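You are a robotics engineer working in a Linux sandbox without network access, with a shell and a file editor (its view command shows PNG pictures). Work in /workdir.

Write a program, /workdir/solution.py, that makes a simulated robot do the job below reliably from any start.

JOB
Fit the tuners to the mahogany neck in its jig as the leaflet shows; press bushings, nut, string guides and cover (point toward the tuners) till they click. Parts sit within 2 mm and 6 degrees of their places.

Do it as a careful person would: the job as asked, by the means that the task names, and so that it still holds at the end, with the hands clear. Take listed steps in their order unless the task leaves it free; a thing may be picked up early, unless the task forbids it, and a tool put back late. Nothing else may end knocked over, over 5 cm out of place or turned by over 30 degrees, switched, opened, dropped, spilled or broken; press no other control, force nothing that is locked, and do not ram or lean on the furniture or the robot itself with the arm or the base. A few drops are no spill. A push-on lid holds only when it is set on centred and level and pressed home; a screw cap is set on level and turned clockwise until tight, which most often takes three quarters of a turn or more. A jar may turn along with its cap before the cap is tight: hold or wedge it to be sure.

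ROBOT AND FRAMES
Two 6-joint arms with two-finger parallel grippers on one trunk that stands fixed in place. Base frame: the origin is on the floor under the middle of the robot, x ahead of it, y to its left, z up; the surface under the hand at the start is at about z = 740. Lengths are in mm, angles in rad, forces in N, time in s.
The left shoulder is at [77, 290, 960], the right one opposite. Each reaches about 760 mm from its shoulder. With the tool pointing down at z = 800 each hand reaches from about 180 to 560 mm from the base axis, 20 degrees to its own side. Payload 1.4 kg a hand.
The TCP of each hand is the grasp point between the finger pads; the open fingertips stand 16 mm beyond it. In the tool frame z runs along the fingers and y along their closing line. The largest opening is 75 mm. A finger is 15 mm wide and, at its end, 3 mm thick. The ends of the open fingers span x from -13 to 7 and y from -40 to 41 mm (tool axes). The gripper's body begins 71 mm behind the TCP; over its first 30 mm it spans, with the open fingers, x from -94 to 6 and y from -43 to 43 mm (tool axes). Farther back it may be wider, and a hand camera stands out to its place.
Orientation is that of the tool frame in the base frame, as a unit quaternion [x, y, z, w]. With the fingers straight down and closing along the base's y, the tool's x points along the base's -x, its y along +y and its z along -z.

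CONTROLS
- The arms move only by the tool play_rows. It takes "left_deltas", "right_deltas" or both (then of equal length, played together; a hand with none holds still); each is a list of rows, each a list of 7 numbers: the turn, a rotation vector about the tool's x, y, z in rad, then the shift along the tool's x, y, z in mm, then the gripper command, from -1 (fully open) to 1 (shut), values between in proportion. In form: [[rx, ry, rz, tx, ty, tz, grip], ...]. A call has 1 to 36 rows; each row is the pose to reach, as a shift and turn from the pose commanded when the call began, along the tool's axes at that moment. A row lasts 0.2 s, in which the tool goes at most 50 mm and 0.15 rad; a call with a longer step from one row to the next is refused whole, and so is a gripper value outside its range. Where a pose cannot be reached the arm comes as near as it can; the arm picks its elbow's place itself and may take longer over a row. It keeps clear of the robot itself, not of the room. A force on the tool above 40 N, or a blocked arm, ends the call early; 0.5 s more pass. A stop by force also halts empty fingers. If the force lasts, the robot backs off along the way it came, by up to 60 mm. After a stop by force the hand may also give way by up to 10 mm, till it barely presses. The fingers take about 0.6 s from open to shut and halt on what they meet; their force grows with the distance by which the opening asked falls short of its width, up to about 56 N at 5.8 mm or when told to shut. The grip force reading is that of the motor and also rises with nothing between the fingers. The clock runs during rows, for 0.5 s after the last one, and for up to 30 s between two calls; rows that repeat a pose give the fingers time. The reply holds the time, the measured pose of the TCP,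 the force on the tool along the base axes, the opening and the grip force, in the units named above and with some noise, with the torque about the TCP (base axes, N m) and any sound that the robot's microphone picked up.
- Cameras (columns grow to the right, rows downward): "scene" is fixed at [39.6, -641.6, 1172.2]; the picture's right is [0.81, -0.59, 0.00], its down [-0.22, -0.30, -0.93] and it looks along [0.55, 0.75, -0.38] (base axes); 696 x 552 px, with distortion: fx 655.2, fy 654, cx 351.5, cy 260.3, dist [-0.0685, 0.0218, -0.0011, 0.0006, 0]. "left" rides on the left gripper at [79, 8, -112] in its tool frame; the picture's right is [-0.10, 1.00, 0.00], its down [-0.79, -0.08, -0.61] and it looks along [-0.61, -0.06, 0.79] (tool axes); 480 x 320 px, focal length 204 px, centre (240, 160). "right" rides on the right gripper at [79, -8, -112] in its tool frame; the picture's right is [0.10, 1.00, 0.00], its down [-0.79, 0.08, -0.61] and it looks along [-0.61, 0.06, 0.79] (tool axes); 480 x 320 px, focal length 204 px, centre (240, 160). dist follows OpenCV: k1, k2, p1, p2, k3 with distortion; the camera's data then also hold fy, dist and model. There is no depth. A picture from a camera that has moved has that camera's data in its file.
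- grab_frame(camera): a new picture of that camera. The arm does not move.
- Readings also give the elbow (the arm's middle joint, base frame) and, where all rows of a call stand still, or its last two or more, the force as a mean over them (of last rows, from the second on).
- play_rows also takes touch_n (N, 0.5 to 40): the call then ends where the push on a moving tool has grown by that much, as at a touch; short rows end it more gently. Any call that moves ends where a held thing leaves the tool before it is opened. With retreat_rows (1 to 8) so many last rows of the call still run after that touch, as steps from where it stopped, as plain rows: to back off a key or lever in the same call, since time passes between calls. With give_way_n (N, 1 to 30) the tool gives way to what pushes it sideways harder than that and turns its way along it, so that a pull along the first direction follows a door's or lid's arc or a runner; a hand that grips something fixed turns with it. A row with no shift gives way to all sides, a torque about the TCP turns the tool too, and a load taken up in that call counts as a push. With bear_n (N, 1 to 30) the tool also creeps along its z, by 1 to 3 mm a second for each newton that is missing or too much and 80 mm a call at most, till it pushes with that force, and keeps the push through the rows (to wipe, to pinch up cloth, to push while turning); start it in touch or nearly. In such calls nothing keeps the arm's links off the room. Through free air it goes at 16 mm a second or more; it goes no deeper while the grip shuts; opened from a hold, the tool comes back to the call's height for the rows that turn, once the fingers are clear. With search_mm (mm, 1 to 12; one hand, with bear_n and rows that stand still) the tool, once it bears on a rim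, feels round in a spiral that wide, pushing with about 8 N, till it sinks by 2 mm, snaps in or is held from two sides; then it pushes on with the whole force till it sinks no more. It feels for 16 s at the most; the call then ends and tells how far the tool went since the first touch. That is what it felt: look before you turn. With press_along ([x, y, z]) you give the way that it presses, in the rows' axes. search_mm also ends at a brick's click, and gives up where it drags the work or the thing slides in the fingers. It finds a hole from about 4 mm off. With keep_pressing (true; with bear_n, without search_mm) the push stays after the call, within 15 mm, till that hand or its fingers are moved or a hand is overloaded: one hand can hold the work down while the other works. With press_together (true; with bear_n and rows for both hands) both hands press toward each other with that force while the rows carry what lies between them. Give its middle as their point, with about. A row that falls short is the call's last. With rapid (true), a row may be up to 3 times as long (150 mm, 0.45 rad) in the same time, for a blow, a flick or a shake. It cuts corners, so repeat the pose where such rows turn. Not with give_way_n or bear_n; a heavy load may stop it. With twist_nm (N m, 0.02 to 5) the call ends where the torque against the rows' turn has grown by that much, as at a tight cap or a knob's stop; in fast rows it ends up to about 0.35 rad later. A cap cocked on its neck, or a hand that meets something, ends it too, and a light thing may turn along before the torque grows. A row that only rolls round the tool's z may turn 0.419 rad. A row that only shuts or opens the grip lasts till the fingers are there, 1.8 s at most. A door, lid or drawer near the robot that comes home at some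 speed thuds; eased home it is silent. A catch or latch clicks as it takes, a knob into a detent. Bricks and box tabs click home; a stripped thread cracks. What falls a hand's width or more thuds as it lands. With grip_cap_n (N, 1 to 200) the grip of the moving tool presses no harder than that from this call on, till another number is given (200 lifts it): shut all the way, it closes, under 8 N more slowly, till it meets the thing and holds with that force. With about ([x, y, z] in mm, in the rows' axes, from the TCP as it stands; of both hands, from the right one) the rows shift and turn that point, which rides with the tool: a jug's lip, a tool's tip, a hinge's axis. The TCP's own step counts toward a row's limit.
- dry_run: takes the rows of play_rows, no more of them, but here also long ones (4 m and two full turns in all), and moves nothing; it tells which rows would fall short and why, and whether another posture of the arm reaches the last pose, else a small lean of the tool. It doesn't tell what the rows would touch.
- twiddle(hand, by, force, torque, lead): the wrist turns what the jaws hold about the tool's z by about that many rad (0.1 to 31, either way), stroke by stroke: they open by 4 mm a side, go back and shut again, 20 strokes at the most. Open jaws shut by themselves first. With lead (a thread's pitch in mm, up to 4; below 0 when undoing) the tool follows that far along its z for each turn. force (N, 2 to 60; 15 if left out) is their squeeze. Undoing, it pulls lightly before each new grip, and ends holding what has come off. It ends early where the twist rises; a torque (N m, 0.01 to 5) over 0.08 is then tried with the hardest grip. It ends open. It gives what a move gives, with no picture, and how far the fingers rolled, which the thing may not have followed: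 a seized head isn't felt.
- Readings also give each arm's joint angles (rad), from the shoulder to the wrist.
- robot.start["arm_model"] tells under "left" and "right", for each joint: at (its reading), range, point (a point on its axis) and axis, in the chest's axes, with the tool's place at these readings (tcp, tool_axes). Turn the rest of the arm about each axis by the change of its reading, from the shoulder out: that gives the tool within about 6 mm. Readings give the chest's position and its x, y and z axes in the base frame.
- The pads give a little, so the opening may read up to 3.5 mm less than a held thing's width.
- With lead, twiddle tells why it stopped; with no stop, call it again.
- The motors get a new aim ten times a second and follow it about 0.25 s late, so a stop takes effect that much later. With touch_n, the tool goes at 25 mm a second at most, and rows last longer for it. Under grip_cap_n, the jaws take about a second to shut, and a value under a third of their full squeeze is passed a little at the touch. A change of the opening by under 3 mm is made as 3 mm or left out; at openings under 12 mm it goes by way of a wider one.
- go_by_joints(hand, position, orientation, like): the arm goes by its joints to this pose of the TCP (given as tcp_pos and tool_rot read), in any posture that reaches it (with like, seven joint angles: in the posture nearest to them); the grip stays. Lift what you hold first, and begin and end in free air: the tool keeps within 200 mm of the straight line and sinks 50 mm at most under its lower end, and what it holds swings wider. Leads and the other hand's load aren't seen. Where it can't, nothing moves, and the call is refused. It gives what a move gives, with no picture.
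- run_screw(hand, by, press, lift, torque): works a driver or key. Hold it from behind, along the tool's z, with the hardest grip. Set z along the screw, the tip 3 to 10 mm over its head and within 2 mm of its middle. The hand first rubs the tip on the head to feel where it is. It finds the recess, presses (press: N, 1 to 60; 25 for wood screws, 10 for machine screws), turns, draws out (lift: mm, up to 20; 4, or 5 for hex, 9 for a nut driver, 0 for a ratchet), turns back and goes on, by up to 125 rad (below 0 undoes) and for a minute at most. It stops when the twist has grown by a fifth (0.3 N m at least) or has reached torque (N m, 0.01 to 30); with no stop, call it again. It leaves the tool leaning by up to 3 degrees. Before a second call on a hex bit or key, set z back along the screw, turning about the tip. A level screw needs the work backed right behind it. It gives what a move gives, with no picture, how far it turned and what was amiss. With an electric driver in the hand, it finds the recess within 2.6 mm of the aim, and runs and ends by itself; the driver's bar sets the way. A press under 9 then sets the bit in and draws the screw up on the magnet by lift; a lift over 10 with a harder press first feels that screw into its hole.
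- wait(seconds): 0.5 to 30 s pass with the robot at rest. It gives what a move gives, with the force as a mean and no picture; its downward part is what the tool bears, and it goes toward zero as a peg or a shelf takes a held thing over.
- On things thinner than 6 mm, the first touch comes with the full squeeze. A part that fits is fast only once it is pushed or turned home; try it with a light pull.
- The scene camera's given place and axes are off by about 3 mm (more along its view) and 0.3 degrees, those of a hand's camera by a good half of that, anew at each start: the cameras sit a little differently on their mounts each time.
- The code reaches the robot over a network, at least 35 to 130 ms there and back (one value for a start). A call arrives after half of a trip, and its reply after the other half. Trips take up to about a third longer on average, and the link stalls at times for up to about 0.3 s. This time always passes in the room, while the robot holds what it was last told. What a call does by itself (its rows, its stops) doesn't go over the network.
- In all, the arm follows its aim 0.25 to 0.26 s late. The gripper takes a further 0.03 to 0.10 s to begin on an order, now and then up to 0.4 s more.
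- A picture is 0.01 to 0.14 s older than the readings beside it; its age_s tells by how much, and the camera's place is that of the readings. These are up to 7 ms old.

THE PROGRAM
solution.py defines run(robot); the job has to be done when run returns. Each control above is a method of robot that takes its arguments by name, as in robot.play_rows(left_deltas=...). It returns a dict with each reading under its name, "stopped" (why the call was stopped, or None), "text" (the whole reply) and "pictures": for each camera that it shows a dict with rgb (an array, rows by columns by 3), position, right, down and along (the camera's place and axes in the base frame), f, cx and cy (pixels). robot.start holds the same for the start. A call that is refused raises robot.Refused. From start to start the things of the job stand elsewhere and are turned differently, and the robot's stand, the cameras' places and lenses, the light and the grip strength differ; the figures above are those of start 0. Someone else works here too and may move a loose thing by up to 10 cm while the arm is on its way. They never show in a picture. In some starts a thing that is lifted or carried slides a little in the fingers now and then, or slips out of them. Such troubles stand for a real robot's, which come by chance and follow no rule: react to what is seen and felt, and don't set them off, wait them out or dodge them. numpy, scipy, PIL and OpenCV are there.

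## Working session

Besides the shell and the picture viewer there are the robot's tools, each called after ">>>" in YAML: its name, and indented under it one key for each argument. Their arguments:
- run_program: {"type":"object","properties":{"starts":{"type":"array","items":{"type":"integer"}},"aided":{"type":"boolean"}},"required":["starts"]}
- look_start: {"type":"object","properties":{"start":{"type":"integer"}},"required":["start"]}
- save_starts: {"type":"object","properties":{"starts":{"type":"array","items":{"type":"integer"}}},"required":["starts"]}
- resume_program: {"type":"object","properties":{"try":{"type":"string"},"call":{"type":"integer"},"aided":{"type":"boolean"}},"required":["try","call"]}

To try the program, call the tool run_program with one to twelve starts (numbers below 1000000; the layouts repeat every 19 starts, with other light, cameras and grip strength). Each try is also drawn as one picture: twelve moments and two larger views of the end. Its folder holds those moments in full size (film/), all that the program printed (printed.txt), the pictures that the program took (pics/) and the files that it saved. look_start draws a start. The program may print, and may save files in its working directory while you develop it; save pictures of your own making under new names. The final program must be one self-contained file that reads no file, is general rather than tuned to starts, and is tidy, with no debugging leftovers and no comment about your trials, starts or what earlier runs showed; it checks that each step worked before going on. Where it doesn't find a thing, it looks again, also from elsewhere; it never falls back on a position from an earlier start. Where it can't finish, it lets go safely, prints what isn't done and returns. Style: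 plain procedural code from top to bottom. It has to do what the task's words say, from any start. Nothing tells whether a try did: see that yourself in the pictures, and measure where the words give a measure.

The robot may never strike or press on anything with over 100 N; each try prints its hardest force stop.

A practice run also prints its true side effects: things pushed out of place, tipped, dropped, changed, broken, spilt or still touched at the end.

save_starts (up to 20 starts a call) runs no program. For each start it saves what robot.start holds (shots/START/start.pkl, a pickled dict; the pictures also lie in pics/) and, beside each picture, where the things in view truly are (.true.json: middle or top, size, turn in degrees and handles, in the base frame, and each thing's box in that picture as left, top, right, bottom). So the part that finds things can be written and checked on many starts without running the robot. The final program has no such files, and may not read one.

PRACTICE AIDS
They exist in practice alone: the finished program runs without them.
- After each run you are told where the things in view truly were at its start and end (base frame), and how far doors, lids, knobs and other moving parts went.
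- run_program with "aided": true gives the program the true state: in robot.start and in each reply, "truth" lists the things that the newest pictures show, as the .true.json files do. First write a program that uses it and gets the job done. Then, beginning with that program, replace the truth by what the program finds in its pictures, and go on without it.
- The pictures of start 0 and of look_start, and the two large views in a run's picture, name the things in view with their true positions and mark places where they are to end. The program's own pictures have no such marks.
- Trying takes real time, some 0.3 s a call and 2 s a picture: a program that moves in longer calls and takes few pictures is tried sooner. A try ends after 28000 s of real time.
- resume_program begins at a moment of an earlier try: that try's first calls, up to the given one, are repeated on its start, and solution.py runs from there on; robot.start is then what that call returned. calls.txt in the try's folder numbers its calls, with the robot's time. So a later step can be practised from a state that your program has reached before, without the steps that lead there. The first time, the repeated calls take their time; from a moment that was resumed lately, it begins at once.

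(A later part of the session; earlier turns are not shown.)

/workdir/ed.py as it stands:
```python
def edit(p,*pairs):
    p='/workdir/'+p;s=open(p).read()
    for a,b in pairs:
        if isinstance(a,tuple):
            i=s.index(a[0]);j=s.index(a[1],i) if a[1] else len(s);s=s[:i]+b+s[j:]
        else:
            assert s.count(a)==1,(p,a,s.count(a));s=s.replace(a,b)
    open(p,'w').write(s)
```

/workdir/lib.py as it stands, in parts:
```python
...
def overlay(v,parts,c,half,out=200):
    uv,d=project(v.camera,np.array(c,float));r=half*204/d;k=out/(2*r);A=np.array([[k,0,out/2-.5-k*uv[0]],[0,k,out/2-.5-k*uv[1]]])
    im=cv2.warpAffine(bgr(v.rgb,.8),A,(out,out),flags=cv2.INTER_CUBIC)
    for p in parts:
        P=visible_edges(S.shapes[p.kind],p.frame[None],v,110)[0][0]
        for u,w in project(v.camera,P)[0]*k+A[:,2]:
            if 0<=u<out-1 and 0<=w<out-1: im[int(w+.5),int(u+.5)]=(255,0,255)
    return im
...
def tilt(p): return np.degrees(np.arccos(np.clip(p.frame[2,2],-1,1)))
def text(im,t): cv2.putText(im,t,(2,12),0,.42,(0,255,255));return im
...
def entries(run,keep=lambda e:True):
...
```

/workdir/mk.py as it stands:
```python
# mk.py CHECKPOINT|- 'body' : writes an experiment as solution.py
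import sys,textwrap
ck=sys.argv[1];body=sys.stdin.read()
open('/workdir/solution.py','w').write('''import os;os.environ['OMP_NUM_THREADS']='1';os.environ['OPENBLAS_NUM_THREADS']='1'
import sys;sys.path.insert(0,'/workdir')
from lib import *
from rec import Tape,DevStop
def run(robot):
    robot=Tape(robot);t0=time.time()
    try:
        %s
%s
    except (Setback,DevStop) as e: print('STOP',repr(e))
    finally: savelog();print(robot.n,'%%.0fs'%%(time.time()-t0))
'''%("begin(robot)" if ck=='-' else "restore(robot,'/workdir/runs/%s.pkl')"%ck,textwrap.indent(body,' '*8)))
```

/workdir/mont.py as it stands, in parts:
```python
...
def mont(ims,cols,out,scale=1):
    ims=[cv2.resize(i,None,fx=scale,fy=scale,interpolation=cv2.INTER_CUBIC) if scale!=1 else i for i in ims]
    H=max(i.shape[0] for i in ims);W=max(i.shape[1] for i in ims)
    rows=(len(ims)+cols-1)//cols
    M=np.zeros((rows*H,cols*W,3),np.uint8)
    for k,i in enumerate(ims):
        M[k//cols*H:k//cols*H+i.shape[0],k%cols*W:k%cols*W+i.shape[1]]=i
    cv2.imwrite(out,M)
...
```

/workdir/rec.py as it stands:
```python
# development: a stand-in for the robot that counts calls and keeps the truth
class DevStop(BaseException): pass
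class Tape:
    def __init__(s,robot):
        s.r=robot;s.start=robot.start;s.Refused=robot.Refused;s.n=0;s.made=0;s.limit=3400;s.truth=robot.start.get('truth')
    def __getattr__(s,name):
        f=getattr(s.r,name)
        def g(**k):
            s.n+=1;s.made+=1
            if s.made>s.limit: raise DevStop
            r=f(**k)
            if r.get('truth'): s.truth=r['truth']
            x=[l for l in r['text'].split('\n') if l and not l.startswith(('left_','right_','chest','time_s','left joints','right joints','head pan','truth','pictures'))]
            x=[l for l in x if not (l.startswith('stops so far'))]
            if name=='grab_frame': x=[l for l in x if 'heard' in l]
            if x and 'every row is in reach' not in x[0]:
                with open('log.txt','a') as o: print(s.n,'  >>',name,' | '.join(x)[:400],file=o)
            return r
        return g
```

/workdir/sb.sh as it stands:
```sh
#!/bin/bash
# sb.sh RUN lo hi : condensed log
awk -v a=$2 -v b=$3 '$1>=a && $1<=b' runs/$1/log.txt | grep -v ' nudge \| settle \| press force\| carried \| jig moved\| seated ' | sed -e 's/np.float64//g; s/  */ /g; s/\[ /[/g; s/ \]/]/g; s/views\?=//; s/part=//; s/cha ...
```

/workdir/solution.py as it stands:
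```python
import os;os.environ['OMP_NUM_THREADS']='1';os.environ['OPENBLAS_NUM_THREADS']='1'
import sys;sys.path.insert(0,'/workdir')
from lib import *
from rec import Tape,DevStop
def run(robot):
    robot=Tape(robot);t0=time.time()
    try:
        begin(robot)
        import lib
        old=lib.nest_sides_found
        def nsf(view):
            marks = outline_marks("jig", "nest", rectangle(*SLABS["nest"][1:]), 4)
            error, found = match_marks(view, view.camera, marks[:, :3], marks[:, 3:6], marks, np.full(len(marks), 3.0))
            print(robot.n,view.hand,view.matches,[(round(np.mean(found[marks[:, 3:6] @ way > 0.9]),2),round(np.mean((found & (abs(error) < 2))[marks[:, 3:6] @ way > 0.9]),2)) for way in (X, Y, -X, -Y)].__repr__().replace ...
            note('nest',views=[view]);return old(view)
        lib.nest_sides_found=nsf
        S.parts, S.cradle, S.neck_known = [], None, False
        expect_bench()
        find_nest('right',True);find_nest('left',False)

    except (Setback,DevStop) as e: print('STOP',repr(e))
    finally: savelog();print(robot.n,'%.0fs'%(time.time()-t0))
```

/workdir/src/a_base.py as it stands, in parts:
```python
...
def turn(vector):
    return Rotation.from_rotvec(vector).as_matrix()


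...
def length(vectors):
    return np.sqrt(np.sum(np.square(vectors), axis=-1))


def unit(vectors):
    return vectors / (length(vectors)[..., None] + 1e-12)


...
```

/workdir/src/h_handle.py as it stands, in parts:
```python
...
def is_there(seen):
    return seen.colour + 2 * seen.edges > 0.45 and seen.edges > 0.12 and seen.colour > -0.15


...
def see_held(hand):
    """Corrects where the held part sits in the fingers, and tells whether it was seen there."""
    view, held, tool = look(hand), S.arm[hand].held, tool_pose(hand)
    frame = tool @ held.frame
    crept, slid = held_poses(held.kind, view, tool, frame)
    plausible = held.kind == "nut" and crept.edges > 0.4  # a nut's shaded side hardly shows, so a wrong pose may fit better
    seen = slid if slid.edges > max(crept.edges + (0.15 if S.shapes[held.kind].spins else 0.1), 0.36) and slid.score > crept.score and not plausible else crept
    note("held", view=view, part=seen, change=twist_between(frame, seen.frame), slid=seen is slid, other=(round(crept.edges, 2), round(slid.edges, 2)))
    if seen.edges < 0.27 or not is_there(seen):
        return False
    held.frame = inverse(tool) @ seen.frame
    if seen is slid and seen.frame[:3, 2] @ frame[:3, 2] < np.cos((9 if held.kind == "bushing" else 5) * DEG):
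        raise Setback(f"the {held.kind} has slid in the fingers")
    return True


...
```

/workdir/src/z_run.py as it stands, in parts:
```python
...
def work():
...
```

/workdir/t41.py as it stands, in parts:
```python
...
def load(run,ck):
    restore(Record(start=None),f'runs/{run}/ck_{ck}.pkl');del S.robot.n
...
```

```bash
cd /workdir && cat > t90.py <<'E'
import sys;from lib import *
ims=[]
for d in sorted(sum([glob.glob(f'runs/{r}*') for r in sys.argv[1:]],[])):
    run=d.split('/')[1]
    try: org=pickle.load(open(sorted(glob.glob(d+'/ck_*.pkl'))[0],'rb'))['origin']
    except Exception: continue
    last=None
    for e in entries(run,lambda e:e['what'] in('held','setback')):
        if e['what']=='held': last=e;continue
        if last is None or not('slid' in e['trouble'] or 'to be seen where' in e['trouble']): continue
        p=last['part'];m=mid(p)+org
        c=[t for t in last['truth'] or [] if p.kind.split()[-1] in t['name']]
        t=min(c,key=lambda t:length(np.array(t['centre'])-m)) if c else {}
        print(run,last['call'],p.kind,'est tilt',round(tilt(p)),'true',t.get('tilt'),'d',np.round(np.array(t.get('centre',m))-m,1),'chg',np.round(last['change'][:3]/DEG),np.round(last['change'][3:],1),'e',last['other'],'c%.2f'%p.colour,e['trouble'][-28:])
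        ims.append(text(overlay(last['view'],[p],mid(p),14,170),'%s %d t%s e%.2f'%(run[9:],last['call'],t.get('tilt'),p.edges)))
mont(ims[:40],8,'v/a.png')
E
python t90.py 080_start1
```

```text
080_start106 971 bushing est tilt 16 true 16 d [-11.    0.5  -1. ] chg [-8. 15.  1.] [-2.4 -1.3  0.5] e (np.float64(0.32), np.float64(0.58)) c0.78 hing has slid in the fingers
080_start106 1440 bushing est tilt 115 true 53 d [-14.9  -4.8  -2.6] chg [14. -8. -1.] [0.5 0.9 1.9] e (np.float64(0.35), np.float64(0.48)) c0.13 hing has slid in the fingers
080_start106 1991 guide est tilt 103 true 118 d [-14.4  -0.5   0.4] chg [10.  3.  0.] [ 0.4 -1.5 -3.4] e (np.float64(0.36), np.float64(0.7)) c0.78 uide has slid in the fingers
080_start106 2059 guide est tilt 5 true 3 d [-13.3  -1.    0.1] chg [ 2. -5.  0.] [0.2 0.7 1. ] e (np.float64(0.36), np.float64(0.5)) c0.43 uide has slid in the fingers
080_start106 2189 guide est tilt 6 true 5 d [-14.9  -1.    0.7] chg [-0.  6.  0.] [-1.5 -0.  -1.1] e (np.float64(0.25), np.float64(0.39)) c0.71 uide has slid in the fingers
080_start106 2251 guide est tilt 5 true 4 d [-12.8  -1.5  -0.7] chg [-5. -2. -0.] [-0.2 -0.7 -0.6] e (np.float64(0.3), np.float64(0.41)) c0.80 uide has slid in the fingers
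080_start106 2317 guide est tilt 8 true 4 d [-13.9  -0.3   1.2] chg [0. 8. 0.] [-2.8  0.3 -3.2] e (np.float64(0.19), np.float64(0.43)) c0.59 uide has slid in the fingers
080_start106 2323 guide est tilt 55 true 56 d [-13.4  -2.8   3.2] chg [ 8.  3. -4.] [-1.8  1.9 -3. ] e (np.float64(0.23), np.float64(0.38)) c0.76 uide has slid in the fingers
080_start108 927 bushing est tilt 0 true 0 d [5.1 2.9 0.2] chg [ 0.  0. -0.] [-0.1  0.  -0.3] e (np.float64(0.58), np.float64(0.58)) c-0.18  it should be in the fingers
080_start108 1328 bushing est tilt 21 true 2 d [ 5.1  1.5 -2.2] chg [ 10. -17.  -0.] [2.3 1.4 0.8] e (np.float64(0.57), np.float64(0.73)) c0.45 hing has slid in the fingers
080_start109 996 bushing est tilt 9 true 5 d [-7.8  0.6 -0.6] chg [ 6.  7. -1.] [-0.6  0.7 -0.9] e (np.float64(0.31), np.float64(0.45)) c-0.18  it should be in the fingers
080_start111 1200 bushing est tilt 61 true 67 d [13.3 -1.1  0.8] chg [11.  3.  0.] [-0.3  1.6 -2.8] e (np.float64(0.31), np.float64(0.49)) c0.89 hing has slid in the fingers
080_start111 1206 bushing est tilt 51 true 69 d [13.5 -2.8  2. ] chg [12.  3. -0.] [-0.6  3.  -2.2] e (np.float64(0.37), np.float64(0.52)) c0.97 hing has slid in the fingers
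080_start111 1498 nut est tilt 4 true 16 d [12.4  2.3 -4.1] chg [-20.  -0.   0.] [ 0.  -1.8  3.5] e (np.float64(0.37), np.float64(0.75)) c1.04  nut has slid in the fingers
080_start118 1318 guide est tilt 13 true 73 d [-205.5  152.4  -55.8] chg [-6. 11.  0.] [-2.2 -1.1  1.5] e (np.float64(0.41), np.float64(0.55)) c0.84 uide has slid in the fingers
080_start136 939 bushing est tilt 89 true 97 d [ 7.5 -2.1  0.1] chg [10. -3. -0.] [-0.1 -0.5 -0.7] e (np.float64(0.37), np.float64(0.55)) c0.76 hing has slid in the fingers
080_start136 1124 bushing est tilt 19 true 2 d [ 5.5 -1.5 -1.1] chg [ 10. -16.  -0.] [2.8 1.7 1.2] e (np.float64(0.56), np.float64(0.74)) c-0.00 hing has slid in the fingers
080_start136 1499 guide est tilt 11 true 2 d [ 7.9 -0.8 -2.5] chg [ 1. 11.  0.] [-2.2  0.1  1.5] e (np.float64(0.33), np.float64(0.45)) c0.59 uide has slid in the fingers
080_start136 1663 guide est tilt 6 true 0 d [ 45.2  -2.1 -12. ] chg [ 3. -5. -0.] [ 1.6  1.  -0.3] e (np.float64(0.63), np.float64(0.75)) c0.94 uide has slid in the fingers
080_start136 1732 guide est tilt 6 true 0 d [48.  -1.6 -9.9] chg [-4.  4. -0.] [-2.2 -2.  -0.8] e (np.float64(0.49), np.float64(0.61)) c0.92 uide has slid in the fingers
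080_start136 1800 guide est tilt 5 true 0 d [ 46.8  -0.1 -12.3] chg [-4.  4.  0.] [-2.3 -2.2 -0.3] e (np.float64(0.47), np.float64(0.61)) c0.90 uide has slid in the fingers
080_start139 1076 bushing est tilt 0 true 2 d [-7.7 -0.5 -0.4] chg [ 0.  0. -0.] [ 0.1  0.3 -0. ] e (np.float64(0.69), np.float64(0.7)) c-0.34  it should be in the fingers
080_start139 1257 bushing est tilt 16 true 3 d [-9.5 -0.7 -1.5] chg [  4. -16.   0.] [1.9 0.5 0.9] e (np.float64(0.55), np.float64(0.68)) c-0.23  it should be in the fingers
080_start139 1441 bushing est tilt 10 true 1 d [-7.9  1.  -0.9] chg [-2.  9.  0.] [-1.9 -0.4  0.9] e (np.float64(0.5), np.float64(0.62)) c-0.06 hing has slid in the fingers
080_start139 1506 bushing est tilt 19 true 10 d [-7.  -0.8 -0.7] chg [15. 11.  2.] [-0.8  1.7  1.5] e (np.float64(0.37), np.float64(0.56)) c0.62 hing has slid in the fingers
080_start139 1663 bushing est tilt 0 true 1 d [-7.7  0.3  0. ] chg [-0. -0.  0.] [-0.8  0.4 -0.3] e (np.float64(0.62), np.float64(0.7)) c-0.26  it should be in the fingers
080_start139 2050 bushing est tilt 0 true 0 d [-7.6  0.9 -1.5] chg [-0.  0. -0.] [-1.1 -0.7 -0.6] e (np.float64(0.59), np.float64(0.62)) c-0.21  it should be in the fingers
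```

View /workdir/v/a.png

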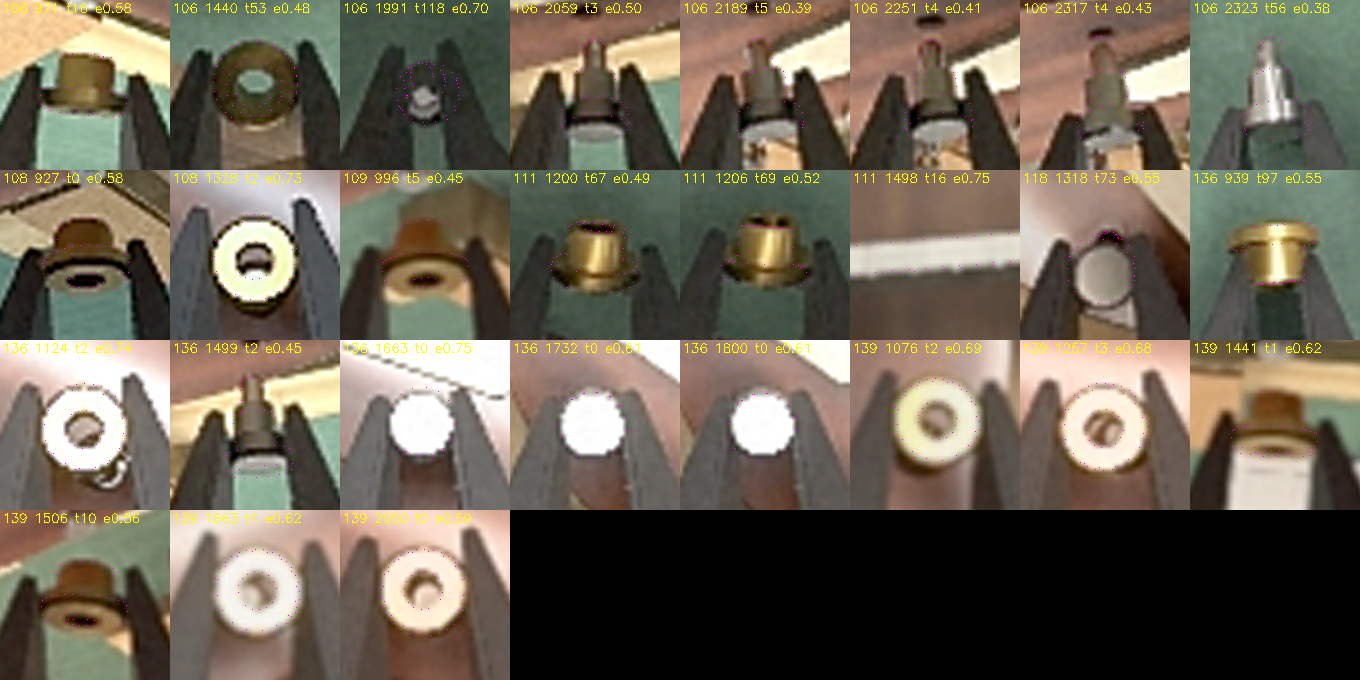

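```bash
cd /workdir && cat > t91.py <<'E'
import sys;from lib import *
rows=[]
for d in sorted(sum([glob.glob(f'runs/{r}*') for r in sys.argv[1:]],[])):
    run=d.split('/')[1]
    try: org=pickle.load(open(sorted(glob.glob(d+'/ck_*.pkl'))[0],'rb'))['origin']
    except Exception: continue
    for e in entries(run,lambda e:e['what']=='held' and e['part'].kind in('bushing','guide')):
        p=e['part'];m=mid(p)+org
        if 'other' not in e: continue
        c=[t for t in e['truth'] or [] if p.kind in t['name']]
        t=min(c,key=lambda t:length(np.array(t['centre'])-m)) if c else {}
        if not t or length(np.array(t['centre'])-m)>25: continue
        exp=turn(e['change'][:3]).T@p.frame[:3,2]
        et=np.degrees(np.arccos(exp[2]))
        face=abs(unit(e['view'].camera[:3,3]-p.frame[:3,3])@exp)
        rows.append((run,e['call'],p.kind,et,tilt(p),t.get('tilt') or 0,face,e['slid'],float(e['other'][0]),float(e['other'][1]),float(p.colour),float(p.edges)))
pickle.dump(rows,open('v/rows.pkl','wb'))
up=[r for r in rows if r[3]<4]
print(len(rows),len(up))
for r in sorted(up,key=lambda r:(r[2],r[6])):
    if r[7] or r[5]>6 or r[10]<-0.1: print(r[0],r[1],r[2],'est %.0f true %.0f face %.2f'%r[4:7],'SLID' if r[7] else '    ','crept %.2f slid %.2f col %.2f'%r[8:11])
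E
ls -d runs/06[4-9]* runs/07* | wc -l; timeout 560 python t91.py 064 069 074 079 080_start1
```

```text
49
282 205
080_start139 1441 bushing est 10 true 1 face 0.34 SLID crept 0.50 slid 0.62 col -0.06
069_start13 1240 bushing est 2 true 5 face 0.36 SLID crept 0.20 slid 0.53 col 0.61
069_start14 969 bushing est 1 true 1 face 0.41      crept 0.46 slid 0.56 col -0.12
080_start106 971 bushing est 16 true 16 face 0.42 SLID crept 0.32 slid 0.58 col 0.78
069_start9 1041 bushing est 0 true 16 face 0.42      crept 0.28 slid 0.34 col -0.08
080_start108 927 bushing est 0 true 0 face 0.42      crept 0.58 slid 0.58 col -0.18
080_start108 1199 bushing est 1 true 1 face 0.42      crept 0.63 slid 0.63 col -0.14
069_start9 999 bushing est 0 true 15 face 0.43      crept 0.31 slid 0.36 col -0.14
064_start11 1122 bushing est 0 true 24 face 0.43      crept 0.16 slid 0.23 col 0.30
064_start0 887 bushing est 0 true 1 face 0.43      crept 0.50 slid 0.51 col -0.20
080_start109 996 bushing est 9 true 5 face 0.43 SLID crept 0.31 slid 0.45 col -0.18
069_start11 1238 bushing est 0 true 14 face 0.43      crept 0.25 slid 0.33 col 0.46
080_start111 705 bushing est 0 true 2 face 0.50      crept 0.57 slid 0.58 col -0.11
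080_start139 1506 bushing est 19 true 10 face 0.51 SLID crept 0.37 slid 0.56 col 0.62
080_start106 1615 bushing est 1 true 0 face 0.52      crept 0.51 slid 0.58 col -0.12
069_start9 636 bushing est 0 true 3 face 0.52      crept 0.40 slid 0.43 col -0.13
069_start16 580 bushing est 1 true 5 face 0.60      crept 0.28 slid 0.32 col -0.26
080_start136 1191 bushing est 9 true 0 face 0.86 SLID crept 0.43 slid 0.55 col 0.89
069_start18 1036 bushing est 0 true 9 face 0.87      crept 0.44 slid 0.47 col 0.90
064_start1 927 bushing est 0 true 7 face 0.94      crept 0.29 slid 0.39 col 0.93
080_start108 1336 bushing est 1 true 20 face 0.98      crept 0.82 slid 0.84 col 0.80
080_start136 1124 bushing est 19 true 2 face 0.98 SLID crept 0.56 slid 0.74 col -0.00
080_start139 1860 bushing est 0 true 1 face 0.99      crept 0.54 slid 0.57 col -0.12
080_start139 1076 bushing est 0 true 2 face 0.99      crept 0.69 slid 0.70 col -0.34
080_start139 1257 bushing est 16 true 3 face 0.99 SLID crept 0.55 slid 0.68 col -0.23
080_start139 1663 bushing est 0 true 1 face 0.99      crept 0.62 slid 0.70 col -0.26
069_start12 1484 bushing est 13 true 14 face 0.99 SLID crept 0.13 slid 0.62 col 0.54
080_start108 1328 bushing est 21 true 2 face 0.99 SLID crept 0.57 slid 0.73 col 0.45
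080_start139 2050 bushing est 0 true 0 face 0.99      crept 0.59 slid 0.62 col -0.21
080_start136 1132 bushing est 1 true 18 face 0.99      crept 0.72 slid 0.78 col 0.72
069_start12 933 bushing est 0 true 41 face 1.00      crept 0.34 slid 0.41 col 0.61
069_start12 970 bushing est 0 true 40 face 1.00      crept 0.36 slid 0.42 col 0.60
069_start16 1428 guide est 0 true 1 face 0.36      crept 0.31 slid 0.36 col -0.16
069_start9 1603 guide est 4 true 3 face 0.38 SLID crept 0.29 slid 0.49 col 0.35
080_start106 2317 guide est 8 true 4 face 0.39 SLID crept 0.19 slid 0.43 col 0.59
080_start106 2059 guide est 5 true 3 face 0.43 SLID crept 0.36 slid 0.50 col 0.43
080_start106 2251 guide est 5 true 4 face 0.44 SLID crept 0.30 slid 0.41 col 0.80
080_start106 2388 guide est 3 true 3 face 0.44 SLID crept 0.26 slid 0.38 col 0.68
069_start14 2037 guide est 0 true 2 face 0.44      crept 0.27 slid 0.35 col -0.18
080_start106 2189 guide est 6 true 5 face 0.45 SLID crept 0.25 slid 0.39 col 0.71
080_start136 1499 guide est 11 true 2 face 0.45 SLID crept 0.33 slid 0.45 col 0.59
069_start11 2159 guide est 9 true 2 face 0.45 SLID crept 0.21 slid 0.39 col 0.56
069_start4 1865 guide est 6 true 2 face 0.93 SLID crept 0.27 slid 0.49 col 0.89
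069_start4 1550 guide est 0 true 8 face 0.96      crept 0.52 slid 0.38 col 0.97
064_start2 2923 guide est 0 true 10 face 0.99      crept 0.39 slid 0.48 col 0.77
069_start10 1666 guide est 7 true 5 face 0.99 SLID crept 0.46 slid 0.62 col 0.88
069_start10 1737 guide est 0 true 7 face 0.99      crept 0.46 slid 0.47 col 0.92
080_start118 1523 guide est 2 true 2 face 1.00 SLID crept 0.29 slid 0.49 col 0.82
```

```bash
cd /workdir && python - <<'E'
from ed import edit
edit('src/h_handle.py',
('''    plausible = held.kind == "nut" and crept.edges > 0.4  # a nut's shaded side hardly shows, so a wrong pose may fit better
''','''    # Shaded sides hardly show and a ring seen from above hides its lean, so with the small parts a wrong pose may fit better.
    plausible = held.kind in ("nut", "bushing", "guide") and crept.edges > 0.41
'''),
('''    if seen.edges < 0.27 or not is_there(seen):
        return False''','''    if seen.edges < (0.27 if is_there(seen) else 0.44):
        return False'''),
('''np.cos((9 if held.kind == "bushing" else 5) * DEG)''','''np.cos({"bushing": 9, "guide": 7}.get(held.kind, 5) * DEG)'''))
E
cat src/j_neck.py; for s in 108 111; do grep -n "lie true" runs/080_start$s/log.txt | cut -c1-100; done
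```

```text
# ---------------------------------------------------------------- the neck

NECK_WEIGHT, NECK_LEVEL, POST_TOP, NECK_OPENING = 4.0, 770.3, 796.6, 66.0
NECK_SEARCH = [(60, -330), (-60, -330), (-60, -170), (60, -170), (60, 0), (-60, 0), (-60, 200), (60, 200)]


def neck_grip(start, goal):
    """The left tool's pose on the neck; it leans no farther than the reach demands, lest the neck roll in the fingers."""
    choices = np.array([(yaw * DEG, pitch * DEG, lean * DEG, lift) for yaw in (-90, 90) for pitch in range(-20, 31, 5)
                        for lean in range(-24, 35, 2) for lift in (0, 4, 8)])
    grips = np.array([pose(turn(-Y * lean) @ pointing_down(yaw, pitch), (0, NECK_BALANCE, 16 + 3 * abs(lean) + lift)) for yaw, pitch, lean, lift in choices])
    _, pitches, leans, lifts = choices.T
    costs = 8 * leans**2 + 0.08 * np.maximum(abs(leans) / DEG - 18, 0) ** 2 + 3 * (pitches - 0.1) ** 2 + 0.3 * lifts
    for frame, weight in ((start, 0.3), (shifted(start, 45 * Z), 0.3), (goal, 1), (shifted(goal, 45 * Z), 0.3)):
        costs += weight * (reach_cost("left", frame @ grips) + body_cost("left", frame @ grips, NECK_OPENING))
    S.neck_known = False
    map_obstacles()
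    S.neck_known = True
    costs += np.minimum(clash_cost(start @ grips, NECK_OPENING, stroke=NECK_OPENING - 45), 25)
    if costs.min() == np.inf:
        raise Setback("the neck is out of reach")
    note("neckgrip", choice=choices[costs.argmin()] / [DEG, DEG, DEG, 1], cost=costs.min())
    return grips[costs.argmin()]


def neck_goal(lift=0.0):
    return S.body["jig"] @ pose(position=(0, POST_OFFSET, NECK_LEVEL + lift))


def neck_berth():
    """Where on its cradle the neck is best taken from: as it lay, or nearer to the robot if that is far off."""
    distance = length((S.cradle @ [0, NECK_BALANCE, 0, 1])[:2] + S.origin[:2] - [60, 300])
    return shifted(S.cradle, -X * np.clip(S.cradle[0, 3] - 105, 0, 25) * (distance > 603))


def neck_offsets(goal):
    """How far the neck's head, its middle and its heel are from where this pose has them."""
    points = np.outer([0, NECK_BALANCE, NECK_END], Y)
    return apply(S.body["neck"], points) - apply(goal, points)


def neck_is_down(across=1.3):
    """Whether the neck lies true; the margin kept for errors of measurement shrinks with each setback."""
    (head, middle, _), across = neck_offsets(neck_goal()), min(across + 0.2 * S.setbacks, 1.9)
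    return max(length(head[:2]), length(middle[:2])) < across and max(abs(head[2]), abs(middle[2])) < 1.5


def neck_is_on_posts():
    head = neck_offsets(neck_goal())[0]
    return length(head[:2]) < 4 and head[2] < POST_TOP - NECK_LEVEL - 3.5


def see_neck():
    """Measures where the neck lies, by views of its head, its middle and its heel; seeks it if it has moved."""
    known = S.body["neck"]
    for sought in (False, True):
        if sought:
            x, y = apply(known, NECK_BALANCE * Y[None])[0, :2]
            targets = [(np.clip(x + i, -110, 130), np.clip(y + j, -250, 480)) for i, j in NECK_SEARCH]
            views = overview(np.array(targets), 250)
            roll = (0, 0.3, -0.3, 0, 0.7, -0.7)[S.neck_searches % 6]
            find_neck(views, (x, y, 765), (110, 110, 25), (0.07, 0.3 if roll else 0.05, 0.4), roll)
            S.neck_searches += 1
            note("findneck", views=views, neck=dg(S.body["neck"]), truth_=trf("mahog", 0))
        disturb("neck", [0.003, 0.02, 0.005, 1.5, 1.5, 1], NECK_BALANCE * Y)
        disturb("jig", [0, 0, 0.001, 0.4, 0.4, 0], 240 * Y)
        views = overview(apply(S.body["neck"], np.outer([-45, 60, 250, 490], Y))[:, :2], 210)
        note("neck", views=views, off=list(neck_offsets(neck_goal())), neck=dg(S.body["neck"]), truth_=trf("mahog", 0))
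        matches = [view.neck_matches for view in views] or [0]
        if np.mean(matches) > max(70 - 10 * S.setbacks, 40) and min(matches) > max(20 - 2 * S.setbacks, 8):
            S.neck_searches = 0
            return
    S.body["neck"] = known
    raise Setback("the neck isn't to be found")


def see_carried_neck(hands, doubt=1.0):
    """Measures how the neck hangs in the left hand, whose arm flexes under the load."""
    arm, state, part = S.arm["left"], ARM_STATE["left"], BODY_STATE["neck"]
    views = [snap(hand) for hand in hands]
    S.body["neck"] = tool_pose("left") @ arm.held.frame
    S.spread[state, state][-6:, -6:] += np.diag(2 * doubt * REMAINDER) ** 2
    modes, carried = error_modes("left", arm.reading, arm.angles, arm.slack), np.eye(STATE_SIZE)
    modes[3:] += np.cross(modes[:3].T, S.body["neck"][:3, 3] - tool_pose("left")[:3, 3]).T
    carried[part], carried[part, state] = 0, modes
    S.spread = carried @ S.spread @ carried.T
    disturb("neck", [0.02, 0.005 * doubt**2, 0.002 * doubt, 0.4 * doubt, 2.5, 0.4 * doubt], NECK_BALANCE * Y)
    for view in views:
        locate(view, 9.0)
    note("carried", views=views, off=list(neck_offsets(neck_goal())), roll=dg(S.body["neck"])[1] / DEG)
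    arm.held.frame = inverse(tool_pose("left")) @ S.body["neck"]


def steer_neck(frame):
    held = S.arm["left"].held
    nudge("left", frame @ inverse(held.frame), (held.frame @ [0, 80, 0, 1])[:3], [170, 60, 200])


def reach_round_neck(grip):
    """Brings the open left fingers down on both sides of the neck."""
    tool = S.body["neck"] @ grip
    S.arm["left"].grip = 1 - NECK_OPENING / 37.5
    travel("left", shifted(tool, -45 * tool[:3, 2]))
    disturb("neck", [0.001, 0.005, 0.001, 1, 1, 0.3], NECK_BALANCE * Y)
    if look("left").neck_matches < 25:
        raise Setback("the neck isn't where it was")
    tool = S.body["neck"] @ grip
    glide("left", shifted(tool, -12 * tool[:3, 2]), 8)
    settle("left", tool, 1.5, 2, 4, np.zeros(3), pace=5)
    note("shut", miss=twist_between(tool, tool_pose("left")))
    if length(miss_of("left", tool, np.zeros(3))) > 6:
        raise Setback("the fingers don't get down beside the neck")


def leave_neck():
    S.arm["left"].held = None
    set_fingers("left", NECK_OPENING)
    tool = tool_pose("left")
    glide("left", shifted(tool, -45 * tool[:3, 2]), 8)


def grasp_neck(goal):
    arm = S.arm["left"]
    reach_round_neck(neck_grip(S.body["neck"], goal))
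    set_fingers("left", 0)
    arm.held = Record(kind="neck", frame=inverse(tool_pose("left")) @ S.body["neck"], width=48)
    check_grip("left")
    see_carried_neck(["left"], 3)
    bear("left", NECK_WEIGHT)
    see_carried_neck(["left"], 2)


def release_neck(frame):
    """Lets the neck down the last bit to this pose, and takes the hand off it."""
    steer_neck(shifted(frame, -Z))
    S.body["neck"] = frame
    bear("left", 0.0)
    leave_neck()


def carry_neck(frame, pace):
    if glide("left", frame @ inverse(S.arm["left"].held.frame), pace)["stopped"]:
        raise Setback("the neck met something on its way")
    see_carried_neck(["left"], 2)


def carry_neck_over(frame):
    """Lifts the neck clear of the posts, levels it and brings it over this pose."""
    middle, goal = (apply(each, NECK_BALANCE * Y[None])[0] for each in (S.body["neck"], frame))
    carry_neck(shifted(S.body["neck"], max(POST_TOP + 4 - middle[2], 8) * Z), 6)
    carry_neck(shifted(frame, np.r_[0.85 * (middle - goal)[:2], POST_TOP + 20 - goal[2]]), 8)
    carry_neck(shifted(frame, (POST_TOP + 18 - goal[2]) * Z), 10)


def put_neck_down():
    """Lets go of the neck where it is safe: on the posts if it is on them, or else on its cradle."""
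    see_carried_neck(["left"], 2)
    frame = neck_goal() if neck_is_on_posts() else neck_berth()
    if not neck_is_on_posts():
        carry_neck_over(frame)
    for lift in (10, 3, 3):
        steer_neck(shifted(frame, lift * Z))
        see_carried_neck(["left"])
    release_neck(frame)


def draw_neck_in():
    """Slides a neck that lies far off along its cradle to its berth, where the fingers can take it more upright."""
    middle = neck_offsets(neck_berth())[1]
    if middle[0] > 15 and abs(middle[2]) < 3:
        grasp_neck(neck_berth())
        carry_neck(neck_berth(), 2)
        release_neck(S.body["neck"])
        see_neck()


def lower_neck():
    """Steers the carried neck, watched by the right camera, over the posts and down on them."""
    clear, waited = POST_TOP - NECK_LEVEL, 0
    travel("right", viewpoint("right", neck_goal(clear + 10)[:3, 3], 200, steepness=17 * DEG)[0], np.inf)
    for _ in range(90):
        see_carried_neck(HANDS)
        head, middle, heel = neck_offsets(neck_goal())
        astray = max(length(head[:2]), abs(middle[0]) / 1.4) - 0.1 * waited
        if neck_is_on_posts():
            lift = max(head[2] - 9, 3)
            if head[2] < 5.5 and heel[2] < 6 and astray < 0.6:
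                return
        elif astray < (0.9 if head[2] > clear + 1.5 else 1.6) and head[2] < clear + 7 and middle[2] > clear - 1.5:
            lift, waited = clear - 7, -1
        else:
            lift = clear + 4
        waited += lift in (3, clear + 4) or waited < 0
        steer_neck(neck_goal(lift))
    raise Setback("the neck won't go down over the posts")


def mount_neck():
    """Puts the neck on the tuners' posts, or sets it straight if it is on them."""
    see_neck()
    if S.setbacks and not neck_is_on_posts():
        if abs(neck_offsets(neck_goal())[0, 0]) < 95:
            grasp_neck(neck_berth())
            put_neck_down()
            see_neck()
        seat_tuners()
    if not neck_is_down():
        draw_neck_in()
        grasp_neck(neck_goal())
        if not neck_is_on_posts():
            carry_neck_over(neck_goal())
        lower_neck()
        release_neck(neck_goal())
        see_neck()
    if not neck_is_down():
        raise Setback("the neck doesn't lie true")
    note_neck_in_place()
578:615 setback trouble=the neck doesn't lie true
503:598 setback trouble=the neck doesn't lie true
```

```bash
cd /workdir && ./sb.sh 080_start108 585 640 260 | grep -v ">>" | tail -32; ./sb.sh 080_start111 580 600 260 | grep -v ">>" | tail -12; grep -n "def note_neck_in_place" -A12 src/*.py
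```

```text
615 neck m293/123,m153/98,m236/171,m147/118 off=[0.6 0.7 0.1],[2. 0.7 0.4],[3.7 0.7 0.9] neck=[0.1 0. -0.3 0.8 2.7 770.4] truth_=[([545.0, 222.0, 783.0], 0, [770.0, 797.0])]
615 setback the neck doesn't lie true
598 neck m294/150,m318/159,m291/225,m202/169 off=[0.3 -0.2 0.3],[1.5 -0.2 0.1],[2.9 -0.2 -0.2] neck=[-0.1 0.1 -0.3 0.5 1.6 770.6] truth_=[([544.0, 171.0, 783.0], 0, [770.0, 797.0])]
598 setback the neck doesn't lie true
src/k_fit.py:5:def note_neck_in_place():
src/k_fit.py-6-    """Drops the landmarks that the neck now hides, and takes the tuners to stand in its holes."""
src/k_fit.py-7-    S.marks = S.marks[(S.marks[:, 16] != list(BODY_STATE).index("jig")) | (S.marks[:, 2] <= 760)]
src/k_fit.py-8-    for part in S.parts:
src/k_fit.py-9-        if part.fitted:
src/k_fit.py-10-            x, y = min(POSTS, key=lambda post: length(part.frame[:2, 3] - on_neck(*post, 0)[:2, 3]))
src/k_fit.py-11-            part.frame[:2, 3] = on_neck(x, y, 0)[:2, 3]
src/k_fit.py-12-    S.clicks = 0
src/k_fit.py-13-
src/k_fit.py-14-
src/k_fit.py-15-def on_neck(x, y, z):
src/k_fit.py-16-    return S.body["neck"] @ pose(position=(x, y, z))
src/k_fit.py-17-
```

```bash
cd /workdir && cp -r src src_bak_086 && python build.py v/built.py && python mk.py - <<'E'
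work()
E
free -m; du -sh runs; df -h /workdir | tail -1
```

```text
unused top: set()
undefined: set()
2842 lines
               total        used        free      shared  buff/cache   available
Mem:            3984         399        1961          13        1891        3585
Swap:              0           0           0
12G	runs
/dev/vda        252G   15G   67G  19% /
```

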